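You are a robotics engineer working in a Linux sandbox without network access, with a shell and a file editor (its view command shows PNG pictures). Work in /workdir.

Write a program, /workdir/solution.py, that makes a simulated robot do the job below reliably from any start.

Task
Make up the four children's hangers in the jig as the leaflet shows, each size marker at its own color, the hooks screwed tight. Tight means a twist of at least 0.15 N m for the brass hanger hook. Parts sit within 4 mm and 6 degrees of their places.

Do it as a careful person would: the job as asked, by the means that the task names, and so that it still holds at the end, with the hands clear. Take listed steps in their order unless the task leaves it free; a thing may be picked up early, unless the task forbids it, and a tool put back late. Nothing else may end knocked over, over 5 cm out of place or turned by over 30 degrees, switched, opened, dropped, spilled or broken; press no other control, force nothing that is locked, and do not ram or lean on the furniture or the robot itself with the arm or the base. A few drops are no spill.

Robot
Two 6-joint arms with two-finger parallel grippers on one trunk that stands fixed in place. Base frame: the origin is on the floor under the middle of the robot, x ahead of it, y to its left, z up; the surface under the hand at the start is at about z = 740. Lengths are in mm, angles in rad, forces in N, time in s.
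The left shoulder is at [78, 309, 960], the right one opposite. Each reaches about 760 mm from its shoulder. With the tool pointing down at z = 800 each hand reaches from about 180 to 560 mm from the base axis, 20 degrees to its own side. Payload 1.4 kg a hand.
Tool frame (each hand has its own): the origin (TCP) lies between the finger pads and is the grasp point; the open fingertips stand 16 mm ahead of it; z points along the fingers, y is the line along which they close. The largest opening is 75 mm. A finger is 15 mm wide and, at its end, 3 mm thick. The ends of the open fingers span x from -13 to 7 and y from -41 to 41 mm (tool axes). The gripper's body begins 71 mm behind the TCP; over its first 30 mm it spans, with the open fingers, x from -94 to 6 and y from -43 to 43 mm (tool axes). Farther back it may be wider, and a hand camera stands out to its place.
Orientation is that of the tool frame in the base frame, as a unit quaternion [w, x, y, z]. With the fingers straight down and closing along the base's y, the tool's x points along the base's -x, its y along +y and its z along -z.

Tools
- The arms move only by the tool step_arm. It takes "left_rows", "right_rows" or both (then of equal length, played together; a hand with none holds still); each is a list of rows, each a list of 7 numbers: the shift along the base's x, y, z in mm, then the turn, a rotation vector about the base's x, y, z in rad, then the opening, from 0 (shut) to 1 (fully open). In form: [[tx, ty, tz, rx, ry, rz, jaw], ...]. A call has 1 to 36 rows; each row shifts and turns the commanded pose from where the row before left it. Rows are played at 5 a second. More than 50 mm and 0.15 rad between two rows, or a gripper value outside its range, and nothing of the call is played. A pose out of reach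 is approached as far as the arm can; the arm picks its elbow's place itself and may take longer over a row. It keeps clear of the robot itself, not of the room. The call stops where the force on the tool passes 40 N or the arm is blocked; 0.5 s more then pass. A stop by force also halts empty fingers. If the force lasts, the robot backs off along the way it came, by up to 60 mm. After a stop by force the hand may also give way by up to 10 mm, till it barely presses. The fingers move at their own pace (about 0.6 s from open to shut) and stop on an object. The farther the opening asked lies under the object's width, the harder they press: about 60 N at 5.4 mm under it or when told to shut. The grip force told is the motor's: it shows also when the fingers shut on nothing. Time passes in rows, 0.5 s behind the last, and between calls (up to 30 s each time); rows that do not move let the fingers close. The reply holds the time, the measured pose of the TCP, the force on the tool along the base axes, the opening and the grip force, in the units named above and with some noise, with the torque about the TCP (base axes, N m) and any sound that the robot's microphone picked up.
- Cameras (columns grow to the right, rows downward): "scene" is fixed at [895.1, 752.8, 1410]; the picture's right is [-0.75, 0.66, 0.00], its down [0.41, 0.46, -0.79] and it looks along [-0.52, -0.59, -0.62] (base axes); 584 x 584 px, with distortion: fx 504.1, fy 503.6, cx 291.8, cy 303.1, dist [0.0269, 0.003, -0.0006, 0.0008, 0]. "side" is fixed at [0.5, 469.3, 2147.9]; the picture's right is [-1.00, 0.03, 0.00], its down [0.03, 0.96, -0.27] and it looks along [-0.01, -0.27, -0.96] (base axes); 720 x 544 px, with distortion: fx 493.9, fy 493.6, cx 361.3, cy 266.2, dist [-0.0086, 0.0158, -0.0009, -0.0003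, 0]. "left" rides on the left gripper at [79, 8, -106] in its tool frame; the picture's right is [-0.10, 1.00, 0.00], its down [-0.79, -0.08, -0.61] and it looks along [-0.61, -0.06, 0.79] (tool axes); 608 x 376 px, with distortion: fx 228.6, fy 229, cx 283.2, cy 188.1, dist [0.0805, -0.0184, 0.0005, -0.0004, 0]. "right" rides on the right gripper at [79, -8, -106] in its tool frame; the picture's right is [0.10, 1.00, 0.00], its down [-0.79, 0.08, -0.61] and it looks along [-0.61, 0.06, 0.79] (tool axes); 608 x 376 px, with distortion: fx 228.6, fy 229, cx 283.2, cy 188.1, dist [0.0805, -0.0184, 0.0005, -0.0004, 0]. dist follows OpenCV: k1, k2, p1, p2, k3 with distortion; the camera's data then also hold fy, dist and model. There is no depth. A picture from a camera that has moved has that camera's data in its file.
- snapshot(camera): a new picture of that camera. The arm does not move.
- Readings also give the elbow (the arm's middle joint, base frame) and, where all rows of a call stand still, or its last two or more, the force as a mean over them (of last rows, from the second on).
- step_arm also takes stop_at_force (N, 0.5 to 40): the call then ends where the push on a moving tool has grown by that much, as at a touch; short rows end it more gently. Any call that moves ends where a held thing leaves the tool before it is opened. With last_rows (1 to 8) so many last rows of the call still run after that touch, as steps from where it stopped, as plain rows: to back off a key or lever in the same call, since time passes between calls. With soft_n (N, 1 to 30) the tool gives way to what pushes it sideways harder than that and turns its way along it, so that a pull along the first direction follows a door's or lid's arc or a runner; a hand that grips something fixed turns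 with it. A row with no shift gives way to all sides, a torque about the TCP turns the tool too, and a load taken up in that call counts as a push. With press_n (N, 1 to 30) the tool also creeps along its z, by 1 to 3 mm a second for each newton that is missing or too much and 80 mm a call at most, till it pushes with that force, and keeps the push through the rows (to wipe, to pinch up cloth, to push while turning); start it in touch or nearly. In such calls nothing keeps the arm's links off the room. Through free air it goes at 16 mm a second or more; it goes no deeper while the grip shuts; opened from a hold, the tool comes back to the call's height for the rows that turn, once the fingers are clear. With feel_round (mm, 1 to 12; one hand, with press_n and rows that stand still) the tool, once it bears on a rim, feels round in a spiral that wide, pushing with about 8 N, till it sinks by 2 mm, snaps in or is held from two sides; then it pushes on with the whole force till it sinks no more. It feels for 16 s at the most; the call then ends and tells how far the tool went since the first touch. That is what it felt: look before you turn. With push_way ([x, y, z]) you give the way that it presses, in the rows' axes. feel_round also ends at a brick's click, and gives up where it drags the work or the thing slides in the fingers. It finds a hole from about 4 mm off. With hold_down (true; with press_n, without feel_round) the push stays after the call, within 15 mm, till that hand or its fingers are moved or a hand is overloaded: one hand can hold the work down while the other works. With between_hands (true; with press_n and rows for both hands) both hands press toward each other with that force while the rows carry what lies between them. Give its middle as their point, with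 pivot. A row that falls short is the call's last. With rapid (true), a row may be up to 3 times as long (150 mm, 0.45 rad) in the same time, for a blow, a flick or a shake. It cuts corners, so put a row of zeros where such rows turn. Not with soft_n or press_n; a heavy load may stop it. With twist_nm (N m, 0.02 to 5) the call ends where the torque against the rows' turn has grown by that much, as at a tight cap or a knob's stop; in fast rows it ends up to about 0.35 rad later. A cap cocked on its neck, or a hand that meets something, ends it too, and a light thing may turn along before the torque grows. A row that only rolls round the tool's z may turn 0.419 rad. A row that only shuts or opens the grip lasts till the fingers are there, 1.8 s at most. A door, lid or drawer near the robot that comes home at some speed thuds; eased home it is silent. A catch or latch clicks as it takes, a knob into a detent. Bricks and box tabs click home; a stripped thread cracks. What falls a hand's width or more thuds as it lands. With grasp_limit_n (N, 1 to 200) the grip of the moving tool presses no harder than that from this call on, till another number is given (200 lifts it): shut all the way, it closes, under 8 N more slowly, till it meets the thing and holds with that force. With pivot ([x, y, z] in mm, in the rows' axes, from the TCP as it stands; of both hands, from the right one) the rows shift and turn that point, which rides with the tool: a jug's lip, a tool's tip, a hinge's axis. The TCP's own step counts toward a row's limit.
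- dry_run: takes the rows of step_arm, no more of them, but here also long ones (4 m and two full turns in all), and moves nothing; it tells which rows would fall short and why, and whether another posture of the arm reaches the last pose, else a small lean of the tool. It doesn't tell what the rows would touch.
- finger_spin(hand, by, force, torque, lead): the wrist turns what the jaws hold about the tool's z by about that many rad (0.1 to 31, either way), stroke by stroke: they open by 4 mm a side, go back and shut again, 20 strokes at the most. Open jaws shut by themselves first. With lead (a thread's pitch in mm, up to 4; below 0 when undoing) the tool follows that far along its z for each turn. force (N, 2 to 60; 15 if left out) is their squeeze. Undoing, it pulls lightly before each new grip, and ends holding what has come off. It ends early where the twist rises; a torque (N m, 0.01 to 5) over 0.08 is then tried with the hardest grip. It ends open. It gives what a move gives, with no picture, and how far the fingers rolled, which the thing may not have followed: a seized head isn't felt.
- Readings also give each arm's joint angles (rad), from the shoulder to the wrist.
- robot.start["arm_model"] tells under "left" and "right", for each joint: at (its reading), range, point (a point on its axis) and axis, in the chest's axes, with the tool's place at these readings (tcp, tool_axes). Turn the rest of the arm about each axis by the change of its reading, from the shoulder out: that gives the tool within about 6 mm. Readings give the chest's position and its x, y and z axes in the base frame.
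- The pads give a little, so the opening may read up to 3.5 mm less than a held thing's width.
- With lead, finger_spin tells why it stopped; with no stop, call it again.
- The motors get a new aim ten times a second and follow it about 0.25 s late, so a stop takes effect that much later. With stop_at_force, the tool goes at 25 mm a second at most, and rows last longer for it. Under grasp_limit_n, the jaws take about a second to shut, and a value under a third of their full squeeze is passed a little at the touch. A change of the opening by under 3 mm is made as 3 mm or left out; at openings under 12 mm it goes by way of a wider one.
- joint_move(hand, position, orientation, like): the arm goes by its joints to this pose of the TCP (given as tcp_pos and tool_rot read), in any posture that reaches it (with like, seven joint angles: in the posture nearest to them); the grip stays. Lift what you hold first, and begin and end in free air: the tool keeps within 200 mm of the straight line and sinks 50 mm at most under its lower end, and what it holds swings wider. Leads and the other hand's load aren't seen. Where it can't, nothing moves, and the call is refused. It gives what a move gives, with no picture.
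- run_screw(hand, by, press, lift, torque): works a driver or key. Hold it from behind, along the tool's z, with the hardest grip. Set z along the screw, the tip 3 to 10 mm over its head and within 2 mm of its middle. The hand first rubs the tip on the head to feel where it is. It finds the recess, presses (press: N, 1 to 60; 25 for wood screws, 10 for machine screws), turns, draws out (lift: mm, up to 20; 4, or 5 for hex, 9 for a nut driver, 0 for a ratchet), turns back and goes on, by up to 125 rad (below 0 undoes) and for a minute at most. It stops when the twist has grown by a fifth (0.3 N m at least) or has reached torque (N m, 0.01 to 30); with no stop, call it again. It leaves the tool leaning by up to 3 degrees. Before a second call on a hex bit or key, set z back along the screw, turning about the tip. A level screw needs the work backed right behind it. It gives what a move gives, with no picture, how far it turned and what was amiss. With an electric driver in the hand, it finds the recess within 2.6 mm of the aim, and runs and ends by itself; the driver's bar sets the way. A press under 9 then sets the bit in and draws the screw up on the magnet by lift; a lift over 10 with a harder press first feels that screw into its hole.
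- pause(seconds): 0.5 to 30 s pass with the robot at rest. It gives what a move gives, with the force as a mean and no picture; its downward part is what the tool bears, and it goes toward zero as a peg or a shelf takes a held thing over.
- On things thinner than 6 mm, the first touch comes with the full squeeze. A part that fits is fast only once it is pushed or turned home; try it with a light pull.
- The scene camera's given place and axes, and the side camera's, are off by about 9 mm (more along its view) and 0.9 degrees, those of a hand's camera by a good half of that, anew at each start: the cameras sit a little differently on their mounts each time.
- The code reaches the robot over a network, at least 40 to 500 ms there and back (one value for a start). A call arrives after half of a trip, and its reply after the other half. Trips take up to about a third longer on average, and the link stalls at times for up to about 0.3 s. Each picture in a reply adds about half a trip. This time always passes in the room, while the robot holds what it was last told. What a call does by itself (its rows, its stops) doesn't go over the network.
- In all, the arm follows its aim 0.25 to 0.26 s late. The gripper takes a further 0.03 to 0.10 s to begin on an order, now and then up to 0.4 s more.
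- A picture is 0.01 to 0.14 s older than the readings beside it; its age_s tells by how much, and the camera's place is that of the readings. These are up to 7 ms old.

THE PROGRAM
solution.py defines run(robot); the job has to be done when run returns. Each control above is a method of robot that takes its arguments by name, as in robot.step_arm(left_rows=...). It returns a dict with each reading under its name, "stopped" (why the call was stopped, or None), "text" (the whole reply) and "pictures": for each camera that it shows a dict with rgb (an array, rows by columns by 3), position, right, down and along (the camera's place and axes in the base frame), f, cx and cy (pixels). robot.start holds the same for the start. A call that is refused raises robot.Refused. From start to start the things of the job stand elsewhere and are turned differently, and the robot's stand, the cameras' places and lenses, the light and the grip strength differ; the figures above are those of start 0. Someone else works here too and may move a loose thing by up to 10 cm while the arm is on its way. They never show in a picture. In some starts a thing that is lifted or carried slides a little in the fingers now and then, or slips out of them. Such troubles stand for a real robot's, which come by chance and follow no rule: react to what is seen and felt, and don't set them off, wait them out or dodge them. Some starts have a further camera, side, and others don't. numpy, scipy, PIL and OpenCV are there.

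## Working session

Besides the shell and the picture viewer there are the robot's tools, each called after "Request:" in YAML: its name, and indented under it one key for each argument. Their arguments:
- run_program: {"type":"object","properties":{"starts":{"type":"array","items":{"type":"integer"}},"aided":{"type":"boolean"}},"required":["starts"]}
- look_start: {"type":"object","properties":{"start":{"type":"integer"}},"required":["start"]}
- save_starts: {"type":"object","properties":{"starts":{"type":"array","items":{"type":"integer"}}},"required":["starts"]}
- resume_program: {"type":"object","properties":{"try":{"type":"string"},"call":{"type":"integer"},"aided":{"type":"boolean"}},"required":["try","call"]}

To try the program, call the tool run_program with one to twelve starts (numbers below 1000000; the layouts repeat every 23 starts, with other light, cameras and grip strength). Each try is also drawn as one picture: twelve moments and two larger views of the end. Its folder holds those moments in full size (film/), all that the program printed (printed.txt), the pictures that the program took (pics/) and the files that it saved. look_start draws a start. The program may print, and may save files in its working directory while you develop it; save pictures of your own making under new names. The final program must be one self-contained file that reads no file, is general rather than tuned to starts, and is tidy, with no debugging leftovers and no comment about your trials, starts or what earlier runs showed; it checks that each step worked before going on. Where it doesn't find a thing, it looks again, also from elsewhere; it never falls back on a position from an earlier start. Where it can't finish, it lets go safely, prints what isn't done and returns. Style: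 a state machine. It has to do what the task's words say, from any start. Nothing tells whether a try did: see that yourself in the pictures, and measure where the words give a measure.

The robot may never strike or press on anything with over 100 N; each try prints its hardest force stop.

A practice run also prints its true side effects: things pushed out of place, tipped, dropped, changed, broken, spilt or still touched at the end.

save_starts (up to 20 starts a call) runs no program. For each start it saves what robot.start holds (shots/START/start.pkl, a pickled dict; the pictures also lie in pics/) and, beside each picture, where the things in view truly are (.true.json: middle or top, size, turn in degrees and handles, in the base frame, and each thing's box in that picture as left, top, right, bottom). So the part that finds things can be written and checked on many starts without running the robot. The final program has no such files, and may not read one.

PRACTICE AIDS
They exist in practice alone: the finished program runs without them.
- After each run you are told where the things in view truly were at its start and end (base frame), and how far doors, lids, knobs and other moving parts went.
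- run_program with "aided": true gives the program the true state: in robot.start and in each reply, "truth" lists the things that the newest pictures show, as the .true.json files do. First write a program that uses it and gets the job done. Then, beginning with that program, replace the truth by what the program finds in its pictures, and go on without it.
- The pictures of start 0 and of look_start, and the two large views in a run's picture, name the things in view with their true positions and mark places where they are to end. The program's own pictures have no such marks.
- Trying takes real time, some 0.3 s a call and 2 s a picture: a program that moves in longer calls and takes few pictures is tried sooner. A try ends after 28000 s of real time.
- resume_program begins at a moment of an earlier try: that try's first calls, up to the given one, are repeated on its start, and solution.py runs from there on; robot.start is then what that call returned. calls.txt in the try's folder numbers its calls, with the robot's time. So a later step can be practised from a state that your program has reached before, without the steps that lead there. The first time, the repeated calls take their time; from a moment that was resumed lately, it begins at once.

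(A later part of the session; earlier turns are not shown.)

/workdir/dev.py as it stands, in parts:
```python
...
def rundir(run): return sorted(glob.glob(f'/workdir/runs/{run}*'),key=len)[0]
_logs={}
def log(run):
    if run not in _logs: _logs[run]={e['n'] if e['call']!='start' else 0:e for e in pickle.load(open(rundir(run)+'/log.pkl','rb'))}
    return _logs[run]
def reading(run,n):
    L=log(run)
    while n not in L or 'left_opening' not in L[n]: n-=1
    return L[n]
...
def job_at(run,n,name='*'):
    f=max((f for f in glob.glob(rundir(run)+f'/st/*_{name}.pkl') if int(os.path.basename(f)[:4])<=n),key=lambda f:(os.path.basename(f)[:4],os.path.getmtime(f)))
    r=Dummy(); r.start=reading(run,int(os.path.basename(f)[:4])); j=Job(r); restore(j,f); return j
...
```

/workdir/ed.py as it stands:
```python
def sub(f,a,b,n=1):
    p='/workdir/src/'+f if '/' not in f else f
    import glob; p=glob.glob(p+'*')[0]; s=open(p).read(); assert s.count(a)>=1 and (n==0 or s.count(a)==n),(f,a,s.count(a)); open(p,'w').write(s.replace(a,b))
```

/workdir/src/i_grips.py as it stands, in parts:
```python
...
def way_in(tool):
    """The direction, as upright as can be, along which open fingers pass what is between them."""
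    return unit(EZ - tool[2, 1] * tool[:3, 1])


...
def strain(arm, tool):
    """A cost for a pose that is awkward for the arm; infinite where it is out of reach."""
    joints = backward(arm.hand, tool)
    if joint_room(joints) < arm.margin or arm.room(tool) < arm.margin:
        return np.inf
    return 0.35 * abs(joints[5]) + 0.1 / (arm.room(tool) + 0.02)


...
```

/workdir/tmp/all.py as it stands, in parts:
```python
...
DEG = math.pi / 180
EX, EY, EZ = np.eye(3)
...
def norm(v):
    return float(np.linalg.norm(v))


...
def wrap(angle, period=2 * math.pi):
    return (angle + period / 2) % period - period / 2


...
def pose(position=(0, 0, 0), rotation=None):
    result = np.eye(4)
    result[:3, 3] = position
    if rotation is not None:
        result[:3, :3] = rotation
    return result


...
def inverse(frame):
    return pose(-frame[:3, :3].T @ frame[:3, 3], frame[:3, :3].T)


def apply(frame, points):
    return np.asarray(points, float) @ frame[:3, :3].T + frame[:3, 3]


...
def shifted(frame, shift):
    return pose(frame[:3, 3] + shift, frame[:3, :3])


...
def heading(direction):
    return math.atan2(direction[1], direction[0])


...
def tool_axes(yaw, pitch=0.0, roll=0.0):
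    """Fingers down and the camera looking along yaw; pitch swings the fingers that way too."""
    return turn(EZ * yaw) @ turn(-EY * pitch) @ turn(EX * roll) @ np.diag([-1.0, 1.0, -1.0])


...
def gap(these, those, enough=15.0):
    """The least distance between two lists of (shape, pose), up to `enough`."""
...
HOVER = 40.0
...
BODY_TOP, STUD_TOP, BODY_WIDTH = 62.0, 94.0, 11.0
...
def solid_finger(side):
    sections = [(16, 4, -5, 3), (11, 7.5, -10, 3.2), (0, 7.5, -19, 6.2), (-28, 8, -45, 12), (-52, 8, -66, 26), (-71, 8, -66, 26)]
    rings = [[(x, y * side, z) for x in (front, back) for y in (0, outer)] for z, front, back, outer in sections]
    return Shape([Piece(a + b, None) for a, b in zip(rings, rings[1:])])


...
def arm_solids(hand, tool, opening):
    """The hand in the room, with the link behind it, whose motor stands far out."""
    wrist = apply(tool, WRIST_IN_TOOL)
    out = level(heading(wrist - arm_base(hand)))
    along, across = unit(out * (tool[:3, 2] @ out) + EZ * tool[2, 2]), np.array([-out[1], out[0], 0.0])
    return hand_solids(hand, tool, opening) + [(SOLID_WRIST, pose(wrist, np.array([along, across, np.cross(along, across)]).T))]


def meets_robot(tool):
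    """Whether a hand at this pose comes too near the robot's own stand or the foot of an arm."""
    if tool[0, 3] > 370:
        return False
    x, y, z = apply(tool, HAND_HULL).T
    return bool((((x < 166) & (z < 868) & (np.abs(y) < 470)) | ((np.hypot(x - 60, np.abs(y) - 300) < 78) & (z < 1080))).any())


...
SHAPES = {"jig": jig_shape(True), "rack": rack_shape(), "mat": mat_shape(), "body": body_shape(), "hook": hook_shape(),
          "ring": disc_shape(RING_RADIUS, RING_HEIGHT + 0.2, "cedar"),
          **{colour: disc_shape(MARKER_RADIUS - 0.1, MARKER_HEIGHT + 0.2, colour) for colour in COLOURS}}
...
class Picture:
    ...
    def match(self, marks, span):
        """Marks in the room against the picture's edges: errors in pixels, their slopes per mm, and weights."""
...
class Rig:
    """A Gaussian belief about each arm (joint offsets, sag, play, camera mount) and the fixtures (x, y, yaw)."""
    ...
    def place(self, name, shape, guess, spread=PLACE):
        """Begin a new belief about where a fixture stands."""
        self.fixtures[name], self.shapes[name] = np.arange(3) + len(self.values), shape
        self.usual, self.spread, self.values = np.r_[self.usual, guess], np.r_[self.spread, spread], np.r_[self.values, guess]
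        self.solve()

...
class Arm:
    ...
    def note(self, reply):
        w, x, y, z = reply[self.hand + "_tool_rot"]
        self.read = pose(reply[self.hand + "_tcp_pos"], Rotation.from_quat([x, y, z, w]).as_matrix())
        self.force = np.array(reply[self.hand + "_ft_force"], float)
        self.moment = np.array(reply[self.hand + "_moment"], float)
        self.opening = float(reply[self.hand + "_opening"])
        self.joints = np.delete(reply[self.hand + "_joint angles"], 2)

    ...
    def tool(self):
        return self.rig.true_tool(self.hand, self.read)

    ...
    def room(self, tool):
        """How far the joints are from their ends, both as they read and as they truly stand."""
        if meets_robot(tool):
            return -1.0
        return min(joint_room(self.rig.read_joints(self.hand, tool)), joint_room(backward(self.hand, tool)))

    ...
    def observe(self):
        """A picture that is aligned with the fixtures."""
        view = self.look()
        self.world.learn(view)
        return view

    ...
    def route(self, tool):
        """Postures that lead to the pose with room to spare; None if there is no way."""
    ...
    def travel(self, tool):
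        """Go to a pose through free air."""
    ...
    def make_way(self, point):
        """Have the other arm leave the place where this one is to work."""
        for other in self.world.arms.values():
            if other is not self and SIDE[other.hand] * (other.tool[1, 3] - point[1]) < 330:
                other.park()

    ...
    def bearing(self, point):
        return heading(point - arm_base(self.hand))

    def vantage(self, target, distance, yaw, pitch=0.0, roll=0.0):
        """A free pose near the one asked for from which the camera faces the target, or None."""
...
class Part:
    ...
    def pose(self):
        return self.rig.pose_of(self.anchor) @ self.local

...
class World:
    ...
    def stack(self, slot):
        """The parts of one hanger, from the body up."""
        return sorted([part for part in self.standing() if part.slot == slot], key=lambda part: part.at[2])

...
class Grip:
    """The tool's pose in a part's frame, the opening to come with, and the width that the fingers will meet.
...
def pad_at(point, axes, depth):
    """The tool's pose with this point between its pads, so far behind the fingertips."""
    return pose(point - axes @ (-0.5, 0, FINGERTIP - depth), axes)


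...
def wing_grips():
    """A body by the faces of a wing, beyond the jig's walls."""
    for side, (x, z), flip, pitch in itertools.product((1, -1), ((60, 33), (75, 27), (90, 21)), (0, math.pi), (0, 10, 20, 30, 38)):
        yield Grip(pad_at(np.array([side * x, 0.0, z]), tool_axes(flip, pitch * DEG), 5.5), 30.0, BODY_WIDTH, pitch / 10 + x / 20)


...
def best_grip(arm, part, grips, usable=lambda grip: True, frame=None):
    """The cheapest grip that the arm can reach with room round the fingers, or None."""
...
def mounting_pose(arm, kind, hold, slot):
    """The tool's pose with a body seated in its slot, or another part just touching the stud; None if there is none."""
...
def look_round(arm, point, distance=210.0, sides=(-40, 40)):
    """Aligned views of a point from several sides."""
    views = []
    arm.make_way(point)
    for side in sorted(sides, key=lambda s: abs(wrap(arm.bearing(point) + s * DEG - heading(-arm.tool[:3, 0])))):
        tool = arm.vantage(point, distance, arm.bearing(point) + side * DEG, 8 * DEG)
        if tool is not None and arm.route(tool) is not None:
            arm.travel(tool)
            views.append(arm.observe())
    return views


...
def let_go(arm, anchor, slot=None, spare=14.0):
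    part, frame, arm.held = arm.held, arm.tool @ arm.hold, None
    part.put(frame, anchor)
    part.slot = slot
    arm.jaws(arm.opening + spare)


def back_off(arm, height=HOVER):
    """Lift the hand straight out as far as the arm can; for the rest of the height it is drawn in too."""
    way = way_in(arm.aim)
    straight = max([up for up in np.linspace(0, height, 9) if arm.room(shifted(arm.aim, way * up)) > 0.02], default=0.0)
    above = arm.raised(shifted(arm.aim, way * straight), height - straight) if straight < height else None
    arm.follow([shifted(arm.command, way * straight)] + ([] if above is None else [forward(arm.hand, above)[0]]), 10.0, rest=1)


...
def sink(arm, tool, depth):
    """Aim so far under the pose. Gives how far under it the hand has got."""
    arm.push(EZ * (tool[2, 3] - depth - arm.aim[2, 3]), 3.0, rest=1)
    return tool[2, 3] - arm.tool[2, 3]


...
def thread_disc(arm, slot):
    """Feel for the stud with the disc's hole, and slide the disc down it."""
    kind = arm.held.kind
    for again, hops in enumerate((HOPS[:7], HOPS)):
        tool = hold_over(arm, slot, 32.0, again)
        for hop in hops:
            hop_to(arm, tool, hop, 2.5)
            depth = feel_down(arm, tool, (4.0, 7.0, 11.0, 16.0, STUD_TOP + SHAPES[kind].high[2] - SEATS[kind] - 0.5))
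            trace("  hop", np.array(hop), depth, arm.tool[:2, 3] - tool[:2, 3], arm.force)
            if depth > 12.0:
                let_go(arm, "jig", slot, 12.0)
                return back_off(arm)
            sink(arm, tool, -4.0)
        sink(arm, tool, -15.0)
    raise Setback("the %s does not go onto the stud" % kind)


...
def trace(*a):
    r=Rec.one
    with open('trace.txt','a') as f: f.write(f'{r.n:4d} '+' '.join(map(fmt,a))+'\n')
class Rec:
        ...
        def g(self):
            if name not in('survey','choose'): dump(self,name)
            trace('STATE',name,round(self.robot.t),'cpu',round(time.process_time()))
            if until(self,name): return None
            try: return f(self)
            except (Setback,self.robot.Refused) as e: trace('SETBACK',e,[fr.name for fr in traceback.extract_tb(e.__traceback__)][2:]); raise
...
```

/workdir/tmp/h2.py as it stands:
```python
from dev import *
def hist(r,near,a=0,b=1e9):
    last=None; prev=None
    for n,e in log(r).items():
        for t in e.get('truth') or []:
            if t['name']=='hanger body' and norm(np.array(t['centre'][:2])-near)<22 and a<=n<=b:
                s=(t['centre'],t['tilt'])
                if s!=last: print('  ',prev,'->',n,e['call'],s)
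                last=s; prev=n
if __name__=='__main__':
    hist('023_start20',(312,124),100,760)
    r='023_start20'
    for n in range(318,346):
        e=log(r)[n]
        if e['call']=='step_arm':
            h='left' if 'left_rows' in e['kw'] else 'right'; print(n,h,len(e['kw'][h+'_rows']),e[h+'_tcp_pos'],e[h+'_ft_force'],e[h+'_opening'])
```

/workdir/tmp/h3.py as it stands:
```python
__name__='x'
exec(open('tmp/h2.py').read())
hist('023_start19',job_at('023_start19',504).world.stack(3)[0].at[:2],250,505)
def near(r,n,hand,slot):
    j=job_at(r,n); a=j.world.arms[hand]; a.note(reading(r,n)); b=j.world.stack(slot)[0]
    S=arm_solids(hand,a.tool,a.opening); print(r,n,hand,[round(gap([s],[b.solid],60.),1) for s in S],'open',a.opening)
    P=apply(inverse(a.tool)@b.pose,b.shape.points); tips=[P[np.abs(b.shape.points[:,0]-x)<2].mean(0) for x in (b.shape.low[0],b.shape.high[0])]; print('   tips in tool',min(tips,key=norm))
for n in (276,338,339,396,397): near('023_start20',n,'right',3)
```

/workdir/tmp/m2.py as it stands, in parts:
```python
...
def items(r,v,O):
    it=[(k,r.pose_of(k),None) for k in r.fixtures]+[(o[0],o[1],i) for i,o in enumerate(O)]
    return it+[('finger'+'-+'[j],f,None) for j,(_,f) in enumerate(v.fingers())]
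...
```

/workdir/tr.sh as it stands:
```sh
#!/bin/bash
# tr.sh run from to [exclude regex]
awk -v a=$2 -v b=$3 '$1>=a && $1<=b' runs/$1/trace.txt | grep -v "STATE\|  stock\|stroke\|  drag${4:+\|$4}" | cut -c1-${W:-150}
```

```bash
cd /workdir; cat > tmp/h4.py <<'E'
import glob,re,collections,sys
def stats(pat):
    C=collections.Counter(); depths=collections.defaultdict(list); tw=[]; lt=[]
    for f in sorted(glob.glob(f'runs/{pat}/trace.txt')):
        hops=[]; kind=None
        def flush():
            if hops:
                C[kind,len(hops)]+=1; depths[kind].append(round(hops[-1]))
                if len(hops)>1: print(f[5:-10],at,kind,hops)
        for l in open(f):
            m=re.match(r' *(\d+) == (\w+)',l)
            if m: flush(); hops=[]; at=m[1]; kind=m[2] if m[2] in('ring','hook','body') else 'marker'
            m=re.match(r' *\d+   hop \[.*?\] (\S+)',l)
            if m: hops.append(float(m[1]))
            m=re.match(r' *\d+    twist \((.*)\) (\S+)',l)
            if m: tw.append((float(m[1].split()[-1]),len(m[1].split())))
            m=re.match(r' *\d+   lift test (\S+) (\S+) (\S+)',l)
            if m: lt.append(round(float(m[2])/float(m[3]),2))
        flush()
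    print(sorted(C.items()))
    for k,d in depths.items(): print(k,sorted(collections.Counter(d).items()))
    print('twist',sorted(tw)[:12],len(tw)); print('lift',[x for x in sorted(lt) if x>.55],len(lt))
if __name__=='__main__': stats(sys.argv[1])
E
python3 tmp/h4.py '023_*'; cat >> tmp/h3.py <<'E'
r='023_start20'; j=job_at(r,339); a=j.right; a.note(reading(r,339)); b=j.world.stack(3)[0]
s=1 if norm(apply(inverse(a.tool)@b.pose,EX*128))<150 else -1
for x in (128.8,115,100,85,70,55): print(x,apply(inverse(a.tool)@b.pose,np.array([s*x,0,14+(128.8-x)*46.6/106.8])))
print(a.tool[:3,3],b.at)
E
SRC=tmp/src_023 python3 -c "exec(open('tmp/h3.py').read())" | tail -7; sed -n '/^def solid_hand/,$p' src/c_models.py
```

```text
023_start1 292 ring [2.91, 2.97, 3.39, 3.7, 29.82]
023_start1 510 marker [1.58, 21.28]
023_start12 1314 hook [2.0, 1.53, 2.17, 2.09, 1.84, 1.82, 1.96, 2.23]
023_start14 493 marker [1.93, 21.86]
023_start14 978 hook [1.44, 1.63, 2.03]
023_start14 1149 hook [0.81, 1.0, 0.92, 1.19, 0.64, 0.62, 1.19, 1.03]
023_start15 1102 hook [2.75, 2.97, 3.85]
023_start17 319 ring [3.54, 3.87, 30.72]
023_start17 497 marker [1.21, 22.49]
023_start17 1100 hook [-0.01, 0.22, 0.88]
023_start19 438 ring [1.53, 1.04, 0.97, 0.68, 0.75, 2.3, 29.82]
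023_start19 779 marker [2.28, 2.48, 2.8, 2.46, 21.01]
023_start19 1071 hook [1.32, 2.21]
023_start20 456 ring [1.59, 1.5, 1.7, 1.96, 11.01, 11.67, 12.02]
023_start20 1236 hook [2.86, 2.67, 3.85]
023_start20 1403 hook [2.08, 2.35, 2.92]
023_start21 329 ring [2.76, 3.15, 31.65]
023_start21 469 ring [3.17, 3.18, 31.7]
023_start21 573 marker [1.59, 1.58, 22.21]
023_start21 686 hook [1.83, 1.9, 2.54]
023_start22 418 ring [2.01, 2.21, 30.65]
023_start22 493 ring [2.26, 1.88, 30.98]
023_start22 538 marker [0.72, 0.45, 0.78, 21.72]
023_start22 651 marker [1.65, 23.09]
023_start22 982 hook [0.73, 0.93, 1.27, 1.26, 2.18]
023_start22 1348 hook [0.24, 0.86]
023_start25 483 marker [1.32, 21.7]
023_start25 595 marker [0.61, 1.7, 0.61, 22.52]
023_start25 668 marker [1.3, 20.94]
023_start25 894 hook [4.64, 4.84, 5.12, 4.57, 4.87, 4.99, 5.36, 4.72, 5.42, 4.95, 5.22, 4.96, 6.03, 5.1, 8.76, 6.6]
023_start25 1248 hook [2.27, 1.57, 2.84, 2.16, 2.22, 2.73, 2.21, 2.79, 1.56, 2.8, 2.56, 2.72, 2.43, 2.27, 1.64, 3.09, 1.75, 9.16, 7.77, 1.58, 2.62, 2.68]
023_start25 1517 hook [2.83, 3.1, 3.29]
023_start30 443 marker [1.88, 1.62, 1.74, 22.69]
[(('hook', 1), 34), (('hook', 2), 2), (('hook', 3), 7), (('hook', 5), 1), (('hook', 8), 2), (('hook', 16), 1), (('hook', 22), 1), (('marker', 1), 37), (('marker', 2), 6), (('marker', 3), 1), (('marker', 4), 3), (('marker', 5), 1), (('ring', 1), 42), (('ring', 3), 5), (('ring', 5), 1), (('ring', 7), 2)]
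ring [(12, 1), (29, 1), (30, 11), (31, 25), (32, 10), (33, 2)]
marker [(20, 1), (21, 13), (22, 21), (23, 13)]
hook [(0, 3), (1, 5), (2, 21), (3, 13), (4, 5), (7, 1)]
twist [(0.25, 7), (0.28, 6), (0.28, 7), (0.28, 8), (0.28, 8), (0.29, 7), (0.29, 8), (0.29, 8), (0.29, 8), (0.29, 8), (0.29, 8), (0.29, 8)] 47
lift [0.56, 0.56, 0.56, 0.59, 0.6, 0.62, 0.62, 0.62, 0.64, 0.64, 0.66, 0.74, 0.76, 0.83, 0.87, 0.89, 1.02, 1.08, 1.09, 1.15, 1.16, 1.21, 1.26, 1.26, 1.27, 1.27, 1.36, 1.37, 1.38, 1.39, 1.42, 1.43, 1.44, 1.5, 1.55, 1.56, 1.66, 1.72, 1.79, 1.81, 1.82, 1.83, 1.84, 1.85, 1.88, 1.9, 1.91, 1.92, 1.94, 1.95, 1.96, 2.1, 2.12, 2.21, 2.21, 2.22, 2.23, 2.33, 2.38, 2.38, 2.42, 2.42, 2.45, 2.49, 2.65, 2.66, 2.68, 2.75, 2.77, 2.81, 3.04, 3.11, 3.12, 3.61, 3.67, 3.7, 3.8, 3.93, 4.38, 4.42, 4.47, 4.48, 4.91, 5.07, 6.05] 118
128.8 [-71.2 -29.2 -12.8]
115 [-72.7 -15.6 -18.9]
100 [-74.2  -0.7 -25.6]
85 [-75.8  14.2 -32.2]
70 [-77.4  29.1 -38.9]
55 [-79.   43.9 -45.5]
[310.1 -11.5 758.1] [313.2 119.1 803.5]
def solid_hand(hand):
    """The gripper's body, the wrist, and the camera on its bracket."""
    camera = apply(MOUNT[hand], box(-23, 23, -23, 23, -24, 3, None).corners)
    wrist = lathe([(40, -240), (40, -101)], None, 12, 10).corners + (-44, 0, 0)
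    return Shape([box(-94, 8, -45, 45, -101, -62, None), Piece(wrist, None), Piece(camera, None), box(-10, 80, -20, 20, -145, -115, None)])


def hand_solids(hand, tool, opening):
    return [(SOLID_FINGERS[side], tool @ pose(EY * side * opening / 2)) for side in (-1, 1)] + [(SOLID_HANDS[hand], tool)]


def arm_solids(hand, tool, opening):
    """The hand in the room, with the link behind it, whose motor stands far out."""
    wrist = apply(tool, WRIST_IN_TOOL)
    out = level(heading(wrist - arm_base(hand)))
    along, across = unit(out * (tool[:3, 2] @ out) + EZ * tool[2, 2]), np.array([-out[1], out[0], 0.0])
    return hand_solids(hand, tool, opening) + [(SOLID_WRIST, pose(wrist, np.array([along, across, np.cross(along, across)]).T))]


def meets_robot(tool):
    """Whether a hand at this pose comes too near the robot's own stand or the foot of an arm."""
    if tool[0, 3] > 370:
        return False
    x, y, z = apply(tool, HAND_HULL).T
    return bool((((x < 166) & (z < 868) & (np.abs(y) < 470)) | ((np.hypot(x - 60, np.abs(y) - 300) < 78) & (z < 1080))).any())


SOLID_FINGERS = {side: solid_finger(side) for side in (-1, 1)}
SOLID_HANDS = {hand: solid_hand(hand) for hand in HANDS}
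SOLID_WRIST = Shape([lathe([(33, -30), (33, 80)], None, 14, 8), box(-112, -30, -44, 44, -36, 36, None, 14)])
HAND_HULL = np.vstack([apply(frame, shape.points) for shape, frame in hand_solids("left", np.eye(4), WIDEST)])[::3]
FINGERS = {side: finger_shape(side) for side in (-1, 1)}
PALM = Shape([box(-94, 10, -62, 62, -101, -50, "dark")])
PEGS_ALONE = Shape(mat_shape().pieces[1:])
STRIP = Shape([box(-138, 138, -69, -45, 13, 17, None)])
PLAIN_JIG = jig_shape(False)
SHAPES = {"jig": jig_shape(True), "rack": rack_shape(), "mat": mat_shape(), "body": body_shape(), "hook": hook_shape(),
          "ring": disc_shape(RING_RADIUS, RING_HEIGHT + 0.2, "cedar"),
          **{colour: disc_shape(MARKER_RADIUS - 0.1, MARKER_HEIGHT + 0.2, colour) for colour in COLOURS}}
```

```bash
cd /workdir; W=130 ./tr.sh 023_start25 894 960 "merits\|feel" | head -24; W=130 ./tr.sh 023_start25 985 1025 "merits\|feel\|lift" | head; W=130 ./tr.sh 023_start25 1248 1330 "merits\|feel\|lift\|other hand" | head -16; cat > tmp/h5.py <<'E'
from dev import *
def rel(r,a,b):
    T=open(rundir(r)+'/trace.txt').read().split('\n')
    for l in T:
        if '  hop' in l and a<=int(l[:4])<=b:
            n=int(l[:4]); e=log(r)[n]; tcp=np.array(e['left_tcp_pos']); tr=e.get('truth') or []
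            hs=[t for t in tr if 'hook' in t['name'] and norm(np.array(t['centre'])-tcp)<60]; bs=[t for t in tr if 'marker' in t['name']]
            if not hs: continue
            h=hs[0]; m=min(bs,key=lambda t:norm(np.array(t['centre'])-h['centre']))
            print(l[:34],np.array(h['centre'])-m['centre'],'tilt',h['tilt'],m['tilt'],e['left_opening'])
if __name__=='__main__':
    rel('023_start25',894,975); rel('023_start25',1040,1100); rel('023_start25',1248,1345)
E
SRC=tmp/src_023 python3 -c "exec(open('tmp/h5.py').read())"
```

```text
 894 == hook 2 2
 898 pick right hook [294.6 -49.8 747.2] 98 0.00 [-0.1 -0.1 -1. ] 27.00
 901   again hook 0.69 [0. 0.7 0.1] {rack:0.91 mat:0.45}
 907   grasp hook [ 0.1 0.2 -0.5] 12.90 [-0.2 0.2 0.4]
 909   load hook 12.90 ((0.80 [ 1.4 -0.2 0.5 -0. -0.7 -0.1]) (0.83 [ 1.3 -0.1 1. 0.1 -1.4 0.1])) 2
 909 hand over [438.7 -42.7 853.2] [ 0.2 0.8 -0.6] [ 0.4 -0.6 -0.7]
 912   load hook 12.90 ((0.73 [ 0.3 0.3 0.2 -0. -0.4 0.3]) (0.82 [ 0.7 0.5 -0. -0.1 -3. 0.8])) 2
 912   other hand None [0. 0. 0.]
 914   grasp hook [ 0.5 -0.1 0.6] 3.00 [-2.6 1.1 0.1]
 918   other hand 0.59 [0.8 2.7 0.3]
 918   from the side 0.59 [ 0.7 3.1 -1.9 -4.8 -0.2 0. ]
 921   load hook 2.80 ((0.49 [-0.6 -0.1 -0.1 0.1 0.6 0.2]) (0.75 [-0.7 2.2 0.9 -2.2 2. 1.8])) 10
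 921   close 2 0.73 0.87
 928   hop [0 0] 4.64 [-0.7 1.7 -4.6] [ 1.9 -1.7 7.1]
 931   lift test 10.89 15.69 6.49
 938   hop [2. 0.] 4.84 [-2.9 0.1 -4.8] [ 2.4 -0.1 7.4]
 941   lift test 11.17 16.19 4.48
 947   hop [-2. 0.] 5.12 [ 1.9 -0. -5.1] [ 2.6 -1.1 7.9]
 950   lift test 9.51 16.16 8.75
 957   hop [1. 1.7] 4.57 [-1.1 -2.5 -4.6] [1. 0.3 7.7]
 960   lift test 11.83 20.71 8.87
 987   hop [ 1. -1.7] 5.36 [-1. 2.4 -5.4] [1.6 0.3 4. ]
 998 seen jig ({jig:0.44 rack:0.82 mat:0.46} {jig:0.43 rack:0.77 mat:0.53} {jig:0.65 mat:0.44}) [ 0. 0. 0. 0. 0. -0.]
1004   hanger 2 0.74 moved [-0.5 -0.8 1.1] off [-0.5 -0.3 1.3 0.5 -0.7 0.2]
1006   load hook 2.80 ((0.47 [-0.2 -0.6 0. 0.2 -0.6 -0.2]) (0.83 [-0.1 -2.1 -2.5 1.7 -0.6 -2.3])) 10
1006   close 2 0.71 0.75
1013   hop [0 0] 4.72 [-1.2 0.7 -4.7] [ 1.8 -0.8 7.3]
1023   hop [2. 0.] 5.42 [-3. 0.1 -5.4] [ 1.3 -0.5 8.5]
1248   found hook 0.82 [294.8 -39.9 747.3] 95
1248 == hook 1 4
1252 pick right hook [294.7 -39.9 747. ] 95 0.00 [ 0.1 -0.1 -1. ] 27.00
1255   again hook 0.86 [ 1.3 0.5 -0. ] {jig:0.63 mat:0.01}
1263   grasp hook [ 0. -0.5 0.5] 12.90 [-0.7 -0.9 2.2]
1265   load hook 12.90 ((0.91 [ 1.5 0. 0.6 0. -0.8 -0.1]) (0.91 [ 2.3 -0.1 -0.4 0.1 -1.2 -0.1])) 2
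1265 hand over [335.6 -35.8 852.4] [ 0.8 0.4 -0.5] [-0.2 -0.7 -0.7]
1269   load hook 12.90 ((0.87 [-0.1 -0.2 0.1 0. -0.2 -0.1]) (0.87 [-0.1 -0.1 0.3 0. -0.9 0.1])) 2
1273   grasp hook [ 1.1 -0.1 -0.1] 3.00 [ 1.5 0.8 -0.5]
1277   from the side 0.72 [-0.4 2.7 -3.8 -4.3 0. -0.6]
1280   load hook 3.00 ((0.27 [-0. -0.2 -0. 0.4 0.4 -0. ]) (0.52 [ 1.6 -0.4 -1.9 0.4 8.4 -2.9])) 10
1280   close 1 0.76 0.81
1282   load hook 2.80 ((0.57 [ 0.2 -0.2 0. 0.4 -0.1 0.2]) (0.53 [ 1.9 -0.4 -1.9 0.6 2.2 0.4])) 2
1282   close 1 0.79 0.74
1288   hop [0 0] 2.27 [ 0.3 -0.2 -2.4] [ 4.2 -2.3 7.6]
1295   hop [2. 0.] 1.57 [-3.1 1. -1.6] [ 3.5 -2.2 8.8]
 928   hop [0 0] 4.64 [-0.7 1.7 -4 [-4.  4. 55.] tilt 3 0 2.8
 938   hop [2. 0.] 4.84 [-2.9 0.1  [-6.  4. 55.] tilt 3 0 2.8
 947   hop [-2. 0.] 5.12 [ 1.9 -0. [-2.  2. 54.] tilt 4 0 2.8
 957   hop [1. 1.7] 4.57 [-1.1 -2. [-5.  1. 55.] tilt 4 0 2.8
 967   hop [-1. -1.7] 4.87 [ 1.2 2 [-3.  4. 54.] tilt 4 0 2.8
1043   hop [1. 1.7] 5.22 [-2.8 -1. [-9.  1. 54.] tilt 4 0 2.8
1053   hop [-1. -1.7] 4.96 [ 1.7 1 [-5.  4. 55.] tilt 4 0 2.8
1064   hop [-1. 1.7] 6.03 [ 2.9 -3 [-4.  0. 54.] tilt 4 1 2.8
1071   hop [ 1. -1.7] 5.10 [-0.8 1 [-8.  5. 55.] tilt 3 0 2.8
1078   hop [3.7 0. ] 8.76 [-4.8 1. [-12.   4.  51.] tilt 3 0 2.8
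1089   hop [-3.7 0. ] 6.60 [ 4.1 - [-1.  0. 54.] tilt 1 1 2.8
1288   hop [0 0] 2.27 [ 0.3 -0.2 - [ 9. -2. 54.] tilt 8 0 2.8
1295   hop [2. 0.] 1.57 [-3.1 1. - [ 7.  0. 55.] tilt 8 0 2.8
1305   hop [-2. 0.] 2.84 [ 0.7 0.1 [10. -2. 54.] tilt 8 0 2.8
1314   hop [1. 1.7] 2.16 [-0.9 -2. [ 8. -4. 54.] tilt 8 0 2.8
1323   hop [-1. -1.7] 2.22 [ 1.2 2 [10.  0. 54.] tilt 8 0 2.8
1332   hop [-1. 1.7] 2.73 [ 2. -3. [11. -5. 54.] tilt 8 0 2.8
1341   hop [ 1. -1.7] 2.21 [ 0.1 3 [ 8.  1. 54.] tilt 8 0 2.8
```

```bash
cd /workdir; X="merits\|feel\|lift"; W=150 ./tr.sh 023_start12 1262 1286 "$X"; echo; W=200 ./tr.sh 023_start14 366 373 "$X"; echo;  W=150 ./tr.sh 023_start22 742 800 "$X\|seen"; echo; W=150 ./tr.sh 023_start30 1143 1150 "$X"; echo;  W=200 ./tr.sh 023_start1 1133 1150 "$X"; sed -n '/^def meeting/,/^def /p' src/i_grips.py
```

```text
1263 pick right hook [258.3 12.4 744.1] 100 0.00 [ 0.2 -0.1 -1. ] 27.00
1266   again hook 0.38 [1.5 1.8 0. ] {mat:1.00}
1274   grasp hook [-0.3 -1.3 -0.7] 13.00 [-0.3 0.7 -0.1]
1276   load hook 13.00 ((0.66 [ 0.8 -0.1 0.2 0. -0.2 -0. ]) (0.67 [ 0.6 -0.3 0.9 0.2 -0.1 -0.1])) 2
1276 hand over [347.5 14. 838.6] [ 0.4 0.6 -0.7] [-0.2 -0.6 -0.7]
1281   load hook 13.00 ((0.71 [ 0.4 0.1 -0.2 -0. 0.2 0.1]) (0.74 [ 2.1 0.2 -3.6 0.1 4. 0.3])) 2
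1281   other hand None [0. 0. 0.]
1284   grasp hook [-0.3 -0.2 -0.8] 0.00 [-0.2 2.5 2. ]
1284 SETBACK the fingers missed the hook (hand_over grasp)
1286 set down hook [372.8 -7.3 770.3] [-0.1 -0.1 -1. ] 100

 369   grasp ring [0.6 1.3 1.1] 34.60 [ 1. -4.1 7.2]
 371   load ring 34.60 ((0.90 [-0.5 -0. -0.4 0.1 -0.4 0. ]) (0.96 [ 0.7 0. -2.4 0.6 1.2 -0. ])) 2
 372   stopped left fell short
 372 SETBACK the left hand was stopped on its way (thread_disc hold_over travel)
 373   stopped left fell short
 373 set down ring [312.8 0.2 758.5] [-0. 0. -1.] 0

 742 pick right hook [506.2 -41.6 752.6] 95 2.50 [ 0. 0.3 -1. ] 22.00
 745   again hook 0.56 [-0. -0.1 -0.1] {jig:0.92 mat:0.73}
 753   grasp hook [1.2 0.4 2.4] 9.90 [-0.8 -0.9 14.9]
 753 SETBACK the fingers missed the hook (pick grasp)
 764 == hook 0 2
 768   found hook 0.62 [510.5 -42.9 752.7] 95
 768 == hook 0 3
 773 pick right hook [510.5 -42.8 752.2] 95 8.20 [-0. 0. -1.] 19.00
 776   again hook 0.58 [-0.1 0.2 0.1] {mat:0.81}
 781   grasp hook [-0.6 0.5 -1.8] 4.60 [ 0.5 -0.2 4.5]
 782 set down hook [297.5 118.5 756.1] [ 0. 0. -1.] 95
 782 SETBACK no free way for the right hand (carry set_down travel)
 783 set down hook [297.5 118.5 756.1] [ 0. 0. -1.] 95
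 785   load hook 4.60 ((0.31 [ 0. -0.3 0.6 0.1 -1. -0.6]) (0.53 [ 0.9 -2.2 0.2 5. 1.1 -4.3])) 10
 800 == hook 0 4

1146   grasp hook [-1.1 -1.1 1.1] 13.00 [4. 0.8 1.9]
1148   load hook 13.00 ((0.22 [ 0.6 0.2 0.4 -0. 0.9 -0.1]) (0.38 [ 2.3 0.7 -0.7 -1.3 -1.6 -0.7])) 10
1148 hand over [390.8 14.7 847.2] [-0.3 0.5 -0.8] [ 0.9 -0.2 -0.3]
1149 SETBACK no free way for the left hand (hand_over travel)
1150 set down hook [ 380.4 -181.8 759.9] [-0. -0. -1.] 97

1133   found hook 0.66 [ 435.4 -110.3 752.4] 95
1133 == hook 1 4
1137 pick right hook [ 435.5 -110.4 752.5] 95 0.00 [ 0.1 -0. -1. ] 27.00
1140   again hook 0.76 [ 0.9 -0.3 0. ] {jig:0.54 rack:0.94 mat:0.89}
1146   grasp hook [ 0.4 -0.4 -0.4] 12.70 [0.8 0.8 2. ]
1148   load hook 12.70 ((0.21 [ 0.1 -0.1 0.7 -0. 0.9 0.1]) (0.65 [ 0.7 0.1 0.5 1.5 -2.6 0.1])) 10
1148 hand over [388.8 -2. 894.2] [-0.3 0.7 -0.6] [ 0.7 -0.3 -0.6]
1149   stopped right stopped in row 6 (right hand): the held thing left the tool; the commanded pose is now the measured one
1149 SETBACK the hook slipped out of the fingers (hand_over travel follow send check_load)
def meeting(giver, taker, kind, hold, slot):
    """Where the giver holds a part out, and the grip with which the taker then takes it; None if they cannot."""
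    world, random, best = giver.world, np.random.default_rng(0), (-np.inf, None)
    own = hand_solids(giver.hand, inverse(hold), 45.0)
    grips = [grip for grip in mounting_grips(kind) if grip.cost < 2.1 and gap(own, hand_solids(taker.hand, grip.local, grip.opening)) > 8]
    grips = [grip for grip in grips if mounting_pose(taker, kind, grip.hold, slot) is not None]
    for _ in range(2500 * bool(grips)):
        tool = pose(random.uniform((world.edge + 70, -70, 830), (460, 70, 960)), tool_axes(*random.uniform((-1.3, -0.8, -0.8), (2.8, 1.2, 0.8))))
        grip = grips[random.integers(len(grips))]
        other = tool @ hold @ grip.local
        rooms = [joint_room(backward(arm.hand, at)) for arm, at in ((giver, tool), (taker, other), (taker, other @ pose(-EZ * HOVER)))]
        merit = min(0.45, *rooms) - tool[2, 3] / 700 - 0.25 * max(tool[2, 2], other[2, 2])
        if min(rooms) > 0.2 and merit > best[0]:
            giving, taking = arm_solids(giver.hand, tool, 45.0), arm_solids(taker.hand, other, grip.opening)
            solids = giving + taking + [(SHAPES[kind], tool @ hold)]
            if min(world.headroom(solids), gap(solids, world.solids(), 25.0)) >= 25 and gap(giving, taking) > 8:
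                best = merit, (tool, grip)
    return best[1]
```

```bash
cd /workdir; cat > tmp/p2.py <<'E'
from ed import *
sub('c_','(-28, 8, -45, 12), (-52, 8, -66, 26), (-71, 8, -66, 26)]','(-28, 8, -50, 12), (-50, 8, -92, 26), (-71, 8, -94, 26)]')
sub('i_','((60, 33), (75, 27), (90, 21))','((68, 30), (80, 25), (92, 20))')
sub('l_','''            if depth > 12.0:
                let_go(arm, "jig", slot, 12.0)
                return back_off(arm)
            sink(arm, tool, -4.0)
''','''            if depth > 17.0:
                let_go(arm, "jig", slot, 12.0)
                return back_off(arm)
            sink(arm, tool, -4.0)
            if depth > 7.0:
                break
''')
sub('l_','''    """Feel for the stud with the disc's hole, and slide the disc down it."""''','''    """Feel for the stud with the disc's hole, and slide the disc down it. A disc that sticks half way has gone beside it."""''')
sub('j_','''    """Aligned views of a point from several sides."""
    views = []
    arm.make_way(point)
    for side in sorted(sides, key=lambda s: abs(wrap(arm.bearing(point) + s * DEG - heading(-arm.tool[:3, 0])))):
        tool = arm.vantage(point, distance, arm.bearing(point) + side * DEG, 8 * DEG)
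        if tool is not None and arm.route(tool) is not None:
            arm.travel(tool)
            views.append(arm.observe())
    return views
''','''    """Views of a point from several sides. One that shows no fixture to align it with is tried again from farther off."""
    views = {}
    arm.make_way(point)
    for side in sorted(sides, key=lambda s: abs(wrap(arm.bearing(point) + s * DEG - heading(-arm.tool[:3, 0])))):
        for farther in (0, 100):
            tool = arm.vantage(point, distance + farther, arm.bearing(point) + side * DEG, 8 * DEG)
            if tool is not None and arm.route(tool) is not None:
                arm.travel(tool)
                view = arm.observe()
                views.setdefault(side, view)
                if max(view.seen.values(), default=0) > 0.38:
                    views[side] = view
                    break
    return list(views.values())
''')
E
PYTHONPATH=. python3 tmp/p2.py; grep -n "def shows_well" -A10 src/d_pic.py; cat > tmp/i1.py <<'E'
from dev import *
# feasibility of the usual poses with the larger fingers, in old states under a plain rig
def oldjob(run,n,name):
    j=job_at(run,n,name); g=j.world.rig; f={k:g.values[i] for k,i in g.fixtures.items()}; vars(g).update(vars(Rig()))
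    for k,v in f.items(): g.place(k,SHAPES[k],v)
    return j
if __name__=='__main__':
  for s in (1,12,14,15,17,19,20,21,22,23,25,30):
    r='023_start%d'%s; bad=[]; fs=sorted(glob.glob(rundir(r)+'/st/*_mount.pkl'))
    for f in fs:
        n=int(os.path.basename(f)[:4]); j=oldjob(r,n,'mount')
        if mounting_pose(j.left,j.kind,j.left.hold,j.slot) is None: bad.append((n,j.kind,j.slot))
    j=oldjob(r,9999,'check'); wing=[best_grip(j.left,j.world.stack(k)[0],list(wing_grips())) is not None for k in range(4)]
    print(s,len(fs),bad,wing,flush=True); _logs.clear()
E
python3 -c "import dev; _logs=dev._logs; exec(open('tmp/i1.py').read())"
```

```text
63:    def shows_well(self, shape, frame):
64-        return norm(apply(frame, shape.middle) - self.eye) < 430 and self.locate(apply(frame, shape.core))[1].mean() > 0.7
65-
66-    @staticmethod
67-    def sample(image, pixels, mode=cv2.INTER_LINEAR):
68-        grid = np.atleast_3d(pixels.T).T.astype(np.float32)
69-        values = cv2.remap(image, grid[..., 0], grid[..., 1], mode, borderMode=cv2.BORDER_REPLICATE)
70-        return values.reshape(pixels.shape[:-1] + image.shape[2:])
71-
72-    def cover(self, shape, relative, grow=0):
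73-        """The pixels that a shape takes up; relative is its pose in the camera's frame."""
1 15 [] [True, True, True, True]
12 16 [] [True, True, True, False]
14 17 [] [True, True, True, True]
15 16 [] [False, True, True, True]
17 16 [] [True, True, True, False]
19 19 [] [True, True, True, False]
20 17 [] [True, True, True, True]
21 18 [] [True, True, True, True]
22 18 [] [True, True, True, True]
23 17 [] [True, True, True, True]
25 17 [] [False, True, True, True]
30 16 [] [True, True, True, True]
```

```bash
cd /workdir; cat tmp/a6.py | head -20; sed -n '/^def strain/,/^def /p;/^def best_grip/,/^def /p;/^def cheapest/,/^def /p' src/i_grips.py; cat > tmp/i2.py <<'E'
__name__='x'
exec(open('tmp/i1.py').read())
for s,k in ((12,3),(15,0),(17,3),(19,3),(25,0)):
    j=oldjob('023_start%d'%s,9999,'check'); b=j.world.stack(k)[0]; C=collections.Counter(); a=j.left
    for g in wing_grips():
        t=b.pose@g.local
        if strain(a,t)==np.inf: C['robot' if meets_robot(t) else 'reach']+=1; continue
        if a.room(shifted(t,way_in(t)*HOVER))<a.margin: C['hover']+=1; continue
        S=arm_solids('left',t,g.opening); 
        C[str([(i,p.kind) for i,x in enumerate(S) for p in j.world.parts if p is not b and gap([x],[p.solid],3.)<1])]+=1
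    print(s,k,b.at,round(heading(b.pose[:3,0])/DEG),dict(C),best_grip(j.right,b,list(wing_grips())) is not None)
E
python3 -c "exec(open('tmp/i2.py').read())"
```

```text
from dev import *
def why(j,arm,part,grips,usable=None):
    w=j.world; F=part.pose; ob=w.keep_out+w.solids([part]); C=collections.Counter()
    for g in grips:
        T=F@g.local
        if T[2,2]>-.6: C['not down']+=1; continue
        if strain(arm,T)==np.inf: C['reach']+=1; continue
        if arm.room(shifted(T,way_in(T)*HOVER))<arm.margin: C['hover']+=1; continue
        fingers=hand_solids(arm.hand,T,(g.opening+g.width)/2)[:2]
        if w.headroom(hand_solids(arm.hand,T,g.opening)+fingers)<.3: C['ground']+=1; continue
        if crowding(arm,T,g.opening,ob,g.width)==np.inf:
            who=[('keep' if k<len(w.keep_out) else k) for k,o in enumerate(ob) if crowding(arm,T,g.opening,[o],g.width)==np.inf]
            names=['keep']*len(w.keep_out)+list(w.rig.fixtures)+[p.kind for p in w.standing() if p is not part]
            C['crowd '+','.join(sorted(set(names[k] if k!='keep' else k for k in who)))]+=1; continue
        if usable and not usable(g): C['unusable']+=1; continue
        C['ok']+=1
    return dict(C)
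if __name__=='__main__':
  j=job_at('021_start1',399,'fetch'); w=j.world; part=j.part
  print(part.at,tilt_of(part.pose)/DEG,part.pose[:3,2],apply(inverse(w.fixture('mat')),part.at),[ (s.low,s.high) for s,_ in w.keep_out])
def strain(arm, tool):
    """A cost for a pose that is awkward for the arm; infinite where it is out of reach."""
    joints = backward(arm.hand, tool)
    if joint_room(joints) < arm.margin or arm.room(tool) < arm.margin:
        return np.inf
    return 0.35 * abs(joints[5]) + 0.1 / (arm.room(tool) + 0.02)


def cheapest(options, extra):
def cheapest(options, extra):
    """Of (cost, option) pairs, the option whose cost plus extra(option) is the least; None if all are infinite."""
    best = np.inf, None
    for cost, option in sorted(options, key=lambda pair: pair[0]):
        if cost >= best[0]:
            break
        best = min(best, (cost + extra(option), option), key=lambda pair: pair[0])
    return best[1]


def crowding(arm, tool, opening, obstacles, width=None, heights=(0, 12, HOVER)):
def best_grip(arm, part, grips, usable=lambda grip: True, frame=None):
    """The cheapest grip that the arm can reach with room round the fingers, or None."""
    obstacles = arm.world.keep_out + arm.world.solids([part])
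    frame, shifts = (part.pose, ways_out(arm.world, part)) if frame is None else (frame, [np.zeros(3)])

    def extra(grip):
        cost = crowding(arm, frame @ grip.local, grip.opening, obstacles, grip.width)
        return cost if cost < np.inf and way_out(arm, part, grip, shifts) is not None and usable(grip) else np.inf

    downward = [(grip, whim) for grip, whim in zip(grips, whims(part, len(grips))) if frame[2, :3] @ grip.local[:3, 2] < -0.6]
    return cheapest([(grip.cost + whim + strain(arm, frame @ grip.local), grip) for grip, whim in downward], extra)


def slot_poses(world, slot):
12 3 [369.  368.7 802.9] 24 {"[(2, 'hook')]": 17, "[(2, 'hook'), (3, 'hook')]": 4, 'reach': 30, 'robot': 9} False
15 0 [375.  332.3 802.8] 23 {"[(2, 'hook')]": 17, "[(2, 'hook'), (3, 'hook')]": 5, 'reach': 30, 'robot': 8} False
17 3 [286.  178.6 802.1] -57 {"[(2, 'hook')]": 15, "[(2, 'hook'), (3, 'hook')]": 5, 'reach': 23, 'robot': 17} True
19 3 [347.3 321.  803.7] 33 {"[(2, 'hook')]": 15, "[(2, 'hook'), (3, 'hook')]": 5, 'reach': 29, 'robot': 11} False
25 0 [339.4  53.1 803.4] -40 {"[(2, 'hook')]": 16, "[(2, 'hook'), (3, 'hook')]": 5, 'reach': 29, 'robot': 10} True
```

```bash
cd /workdir; cat > tmp/p3.py <<'E'
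from ed import *
sub('i_','''    for side, (x, z), flip, pitch in itertools.product((1, -1), ((68, 30), (80, 25), (92, 20)), (0, math.pi), (0, 10, 20, 30, 38)):
        yield Grip(pad_at(np.array([side * x, 0.0, z]), tool_axes(flip, pitch * DEG), 5.5), 30.0, BODY_WIDTH, pitch / 10 + x / 20)
''','''    for side, x, flip, pitch in itertools.product((1, -1), (68, 80, 92, 104, 116), (0, math.pi), (-20, -10, 0, 10, 20, 30, 38)):
        spot = np.array([side * x, 0.0, 57 - 0.4 * x])
        yield Grip(pad_at(spot, tool_axes(flip, pitch * DEG), 5.5), 30.0, BODY_WIDTH, abs(pitch) / 10 + x / 20)
''')
E
PYTHONPATH=. python3 tmp/p3.py; cat > tmp/i2.py <<'E'
__name__='x'
exec(open('tmp/i1.py').read())
for s in (1,12,14,15,17,19,20,21,22,23,25,30):
    j=oldjob('023_start%d'%s,9999,'check'); o=[]
    for k in range(4):
        b=j.world.stack(k)[0]; g=best_grip(j.left,b,list(wing_grips()))
        o.append(None if g is None else (round(g.local[0,3]),round(math.acos(-g.local[2,2])/DEG)))
    print(s,o); dev._logs.clear()
E
python3 -c "import dev;exec(open('tmp/i2.py').read())"
```

```text
1 [(68, 0), (-106, 10), (-118, 10), (-116, 0)]
12 [(-96, 20), (-96, 20), (-96, 20), (117, 10)]
14 [(-96, 20), (-96, 20), (-96, 20), (-106, 10)]
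15 [(117, 10), (-96, 20), (-96, 20), (-96, 20)]
17 [(-96, 20), (-96, 20), (95, 20), (83, 20)]
19 [(-96, 20), (-96, 20), (-118, 10), (95, 20)]
20 [(-96, 20), (-96, 20), (-96, 20), (-96, 20)]
21 [(-83, 20), (95, 20), (83, 20), (83, 20)]
22 [(-96, 20), (-96, 20), (-86, 30), (-106, 10)]
23 [(-96, 20), (-86, 30), (-96, 20), (-96, 20)]
25 [None, (-96, 20), (-96, 20), (-96, 20)]
30 [(-96, 20), (-96, 20), (-96, 20), (-96, 20)]
```

```bash
cd /workdir && cat build.sh && ./build.sh "UNTIL=lambda job,name: job.attempts['setbacks']>10 or job.robot.t>5500" && wc -l solution.py src/*.py && python3 -c "import solution" && ls runs | tail -5
```

```text
#!/bin/bash
# build.sh final          -> solution.py without any debugging
# build.sh ['python line'] -> development build, with the line appended
cd /workdir
if [ "$1" = final ]; then cat src/*.py | grep -v '^ *trace(' > solution.py; else (cat src/*.py exp/rec.py; echo "$1") > solution.py; fi
python3 -m py_compile solution.py
  2907 solution.py
   189 src/a_geom.py
   199 src/b_shape.py
   133 src/c_models.py
   162 src/d_pic.py
   210 src/e_rig.py
   252 src/f_arm.py
   231 src/g_world.py
   196 src/h_parts.py
   312 src/i_grips.py
   287 src/j_skills.py
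    84 src/k_jig.py
   297 src/l_mount.py
   287 src/m_job.py
  5746 total
023_start21
023_start22
023_start23
023_start25
023_start30
```

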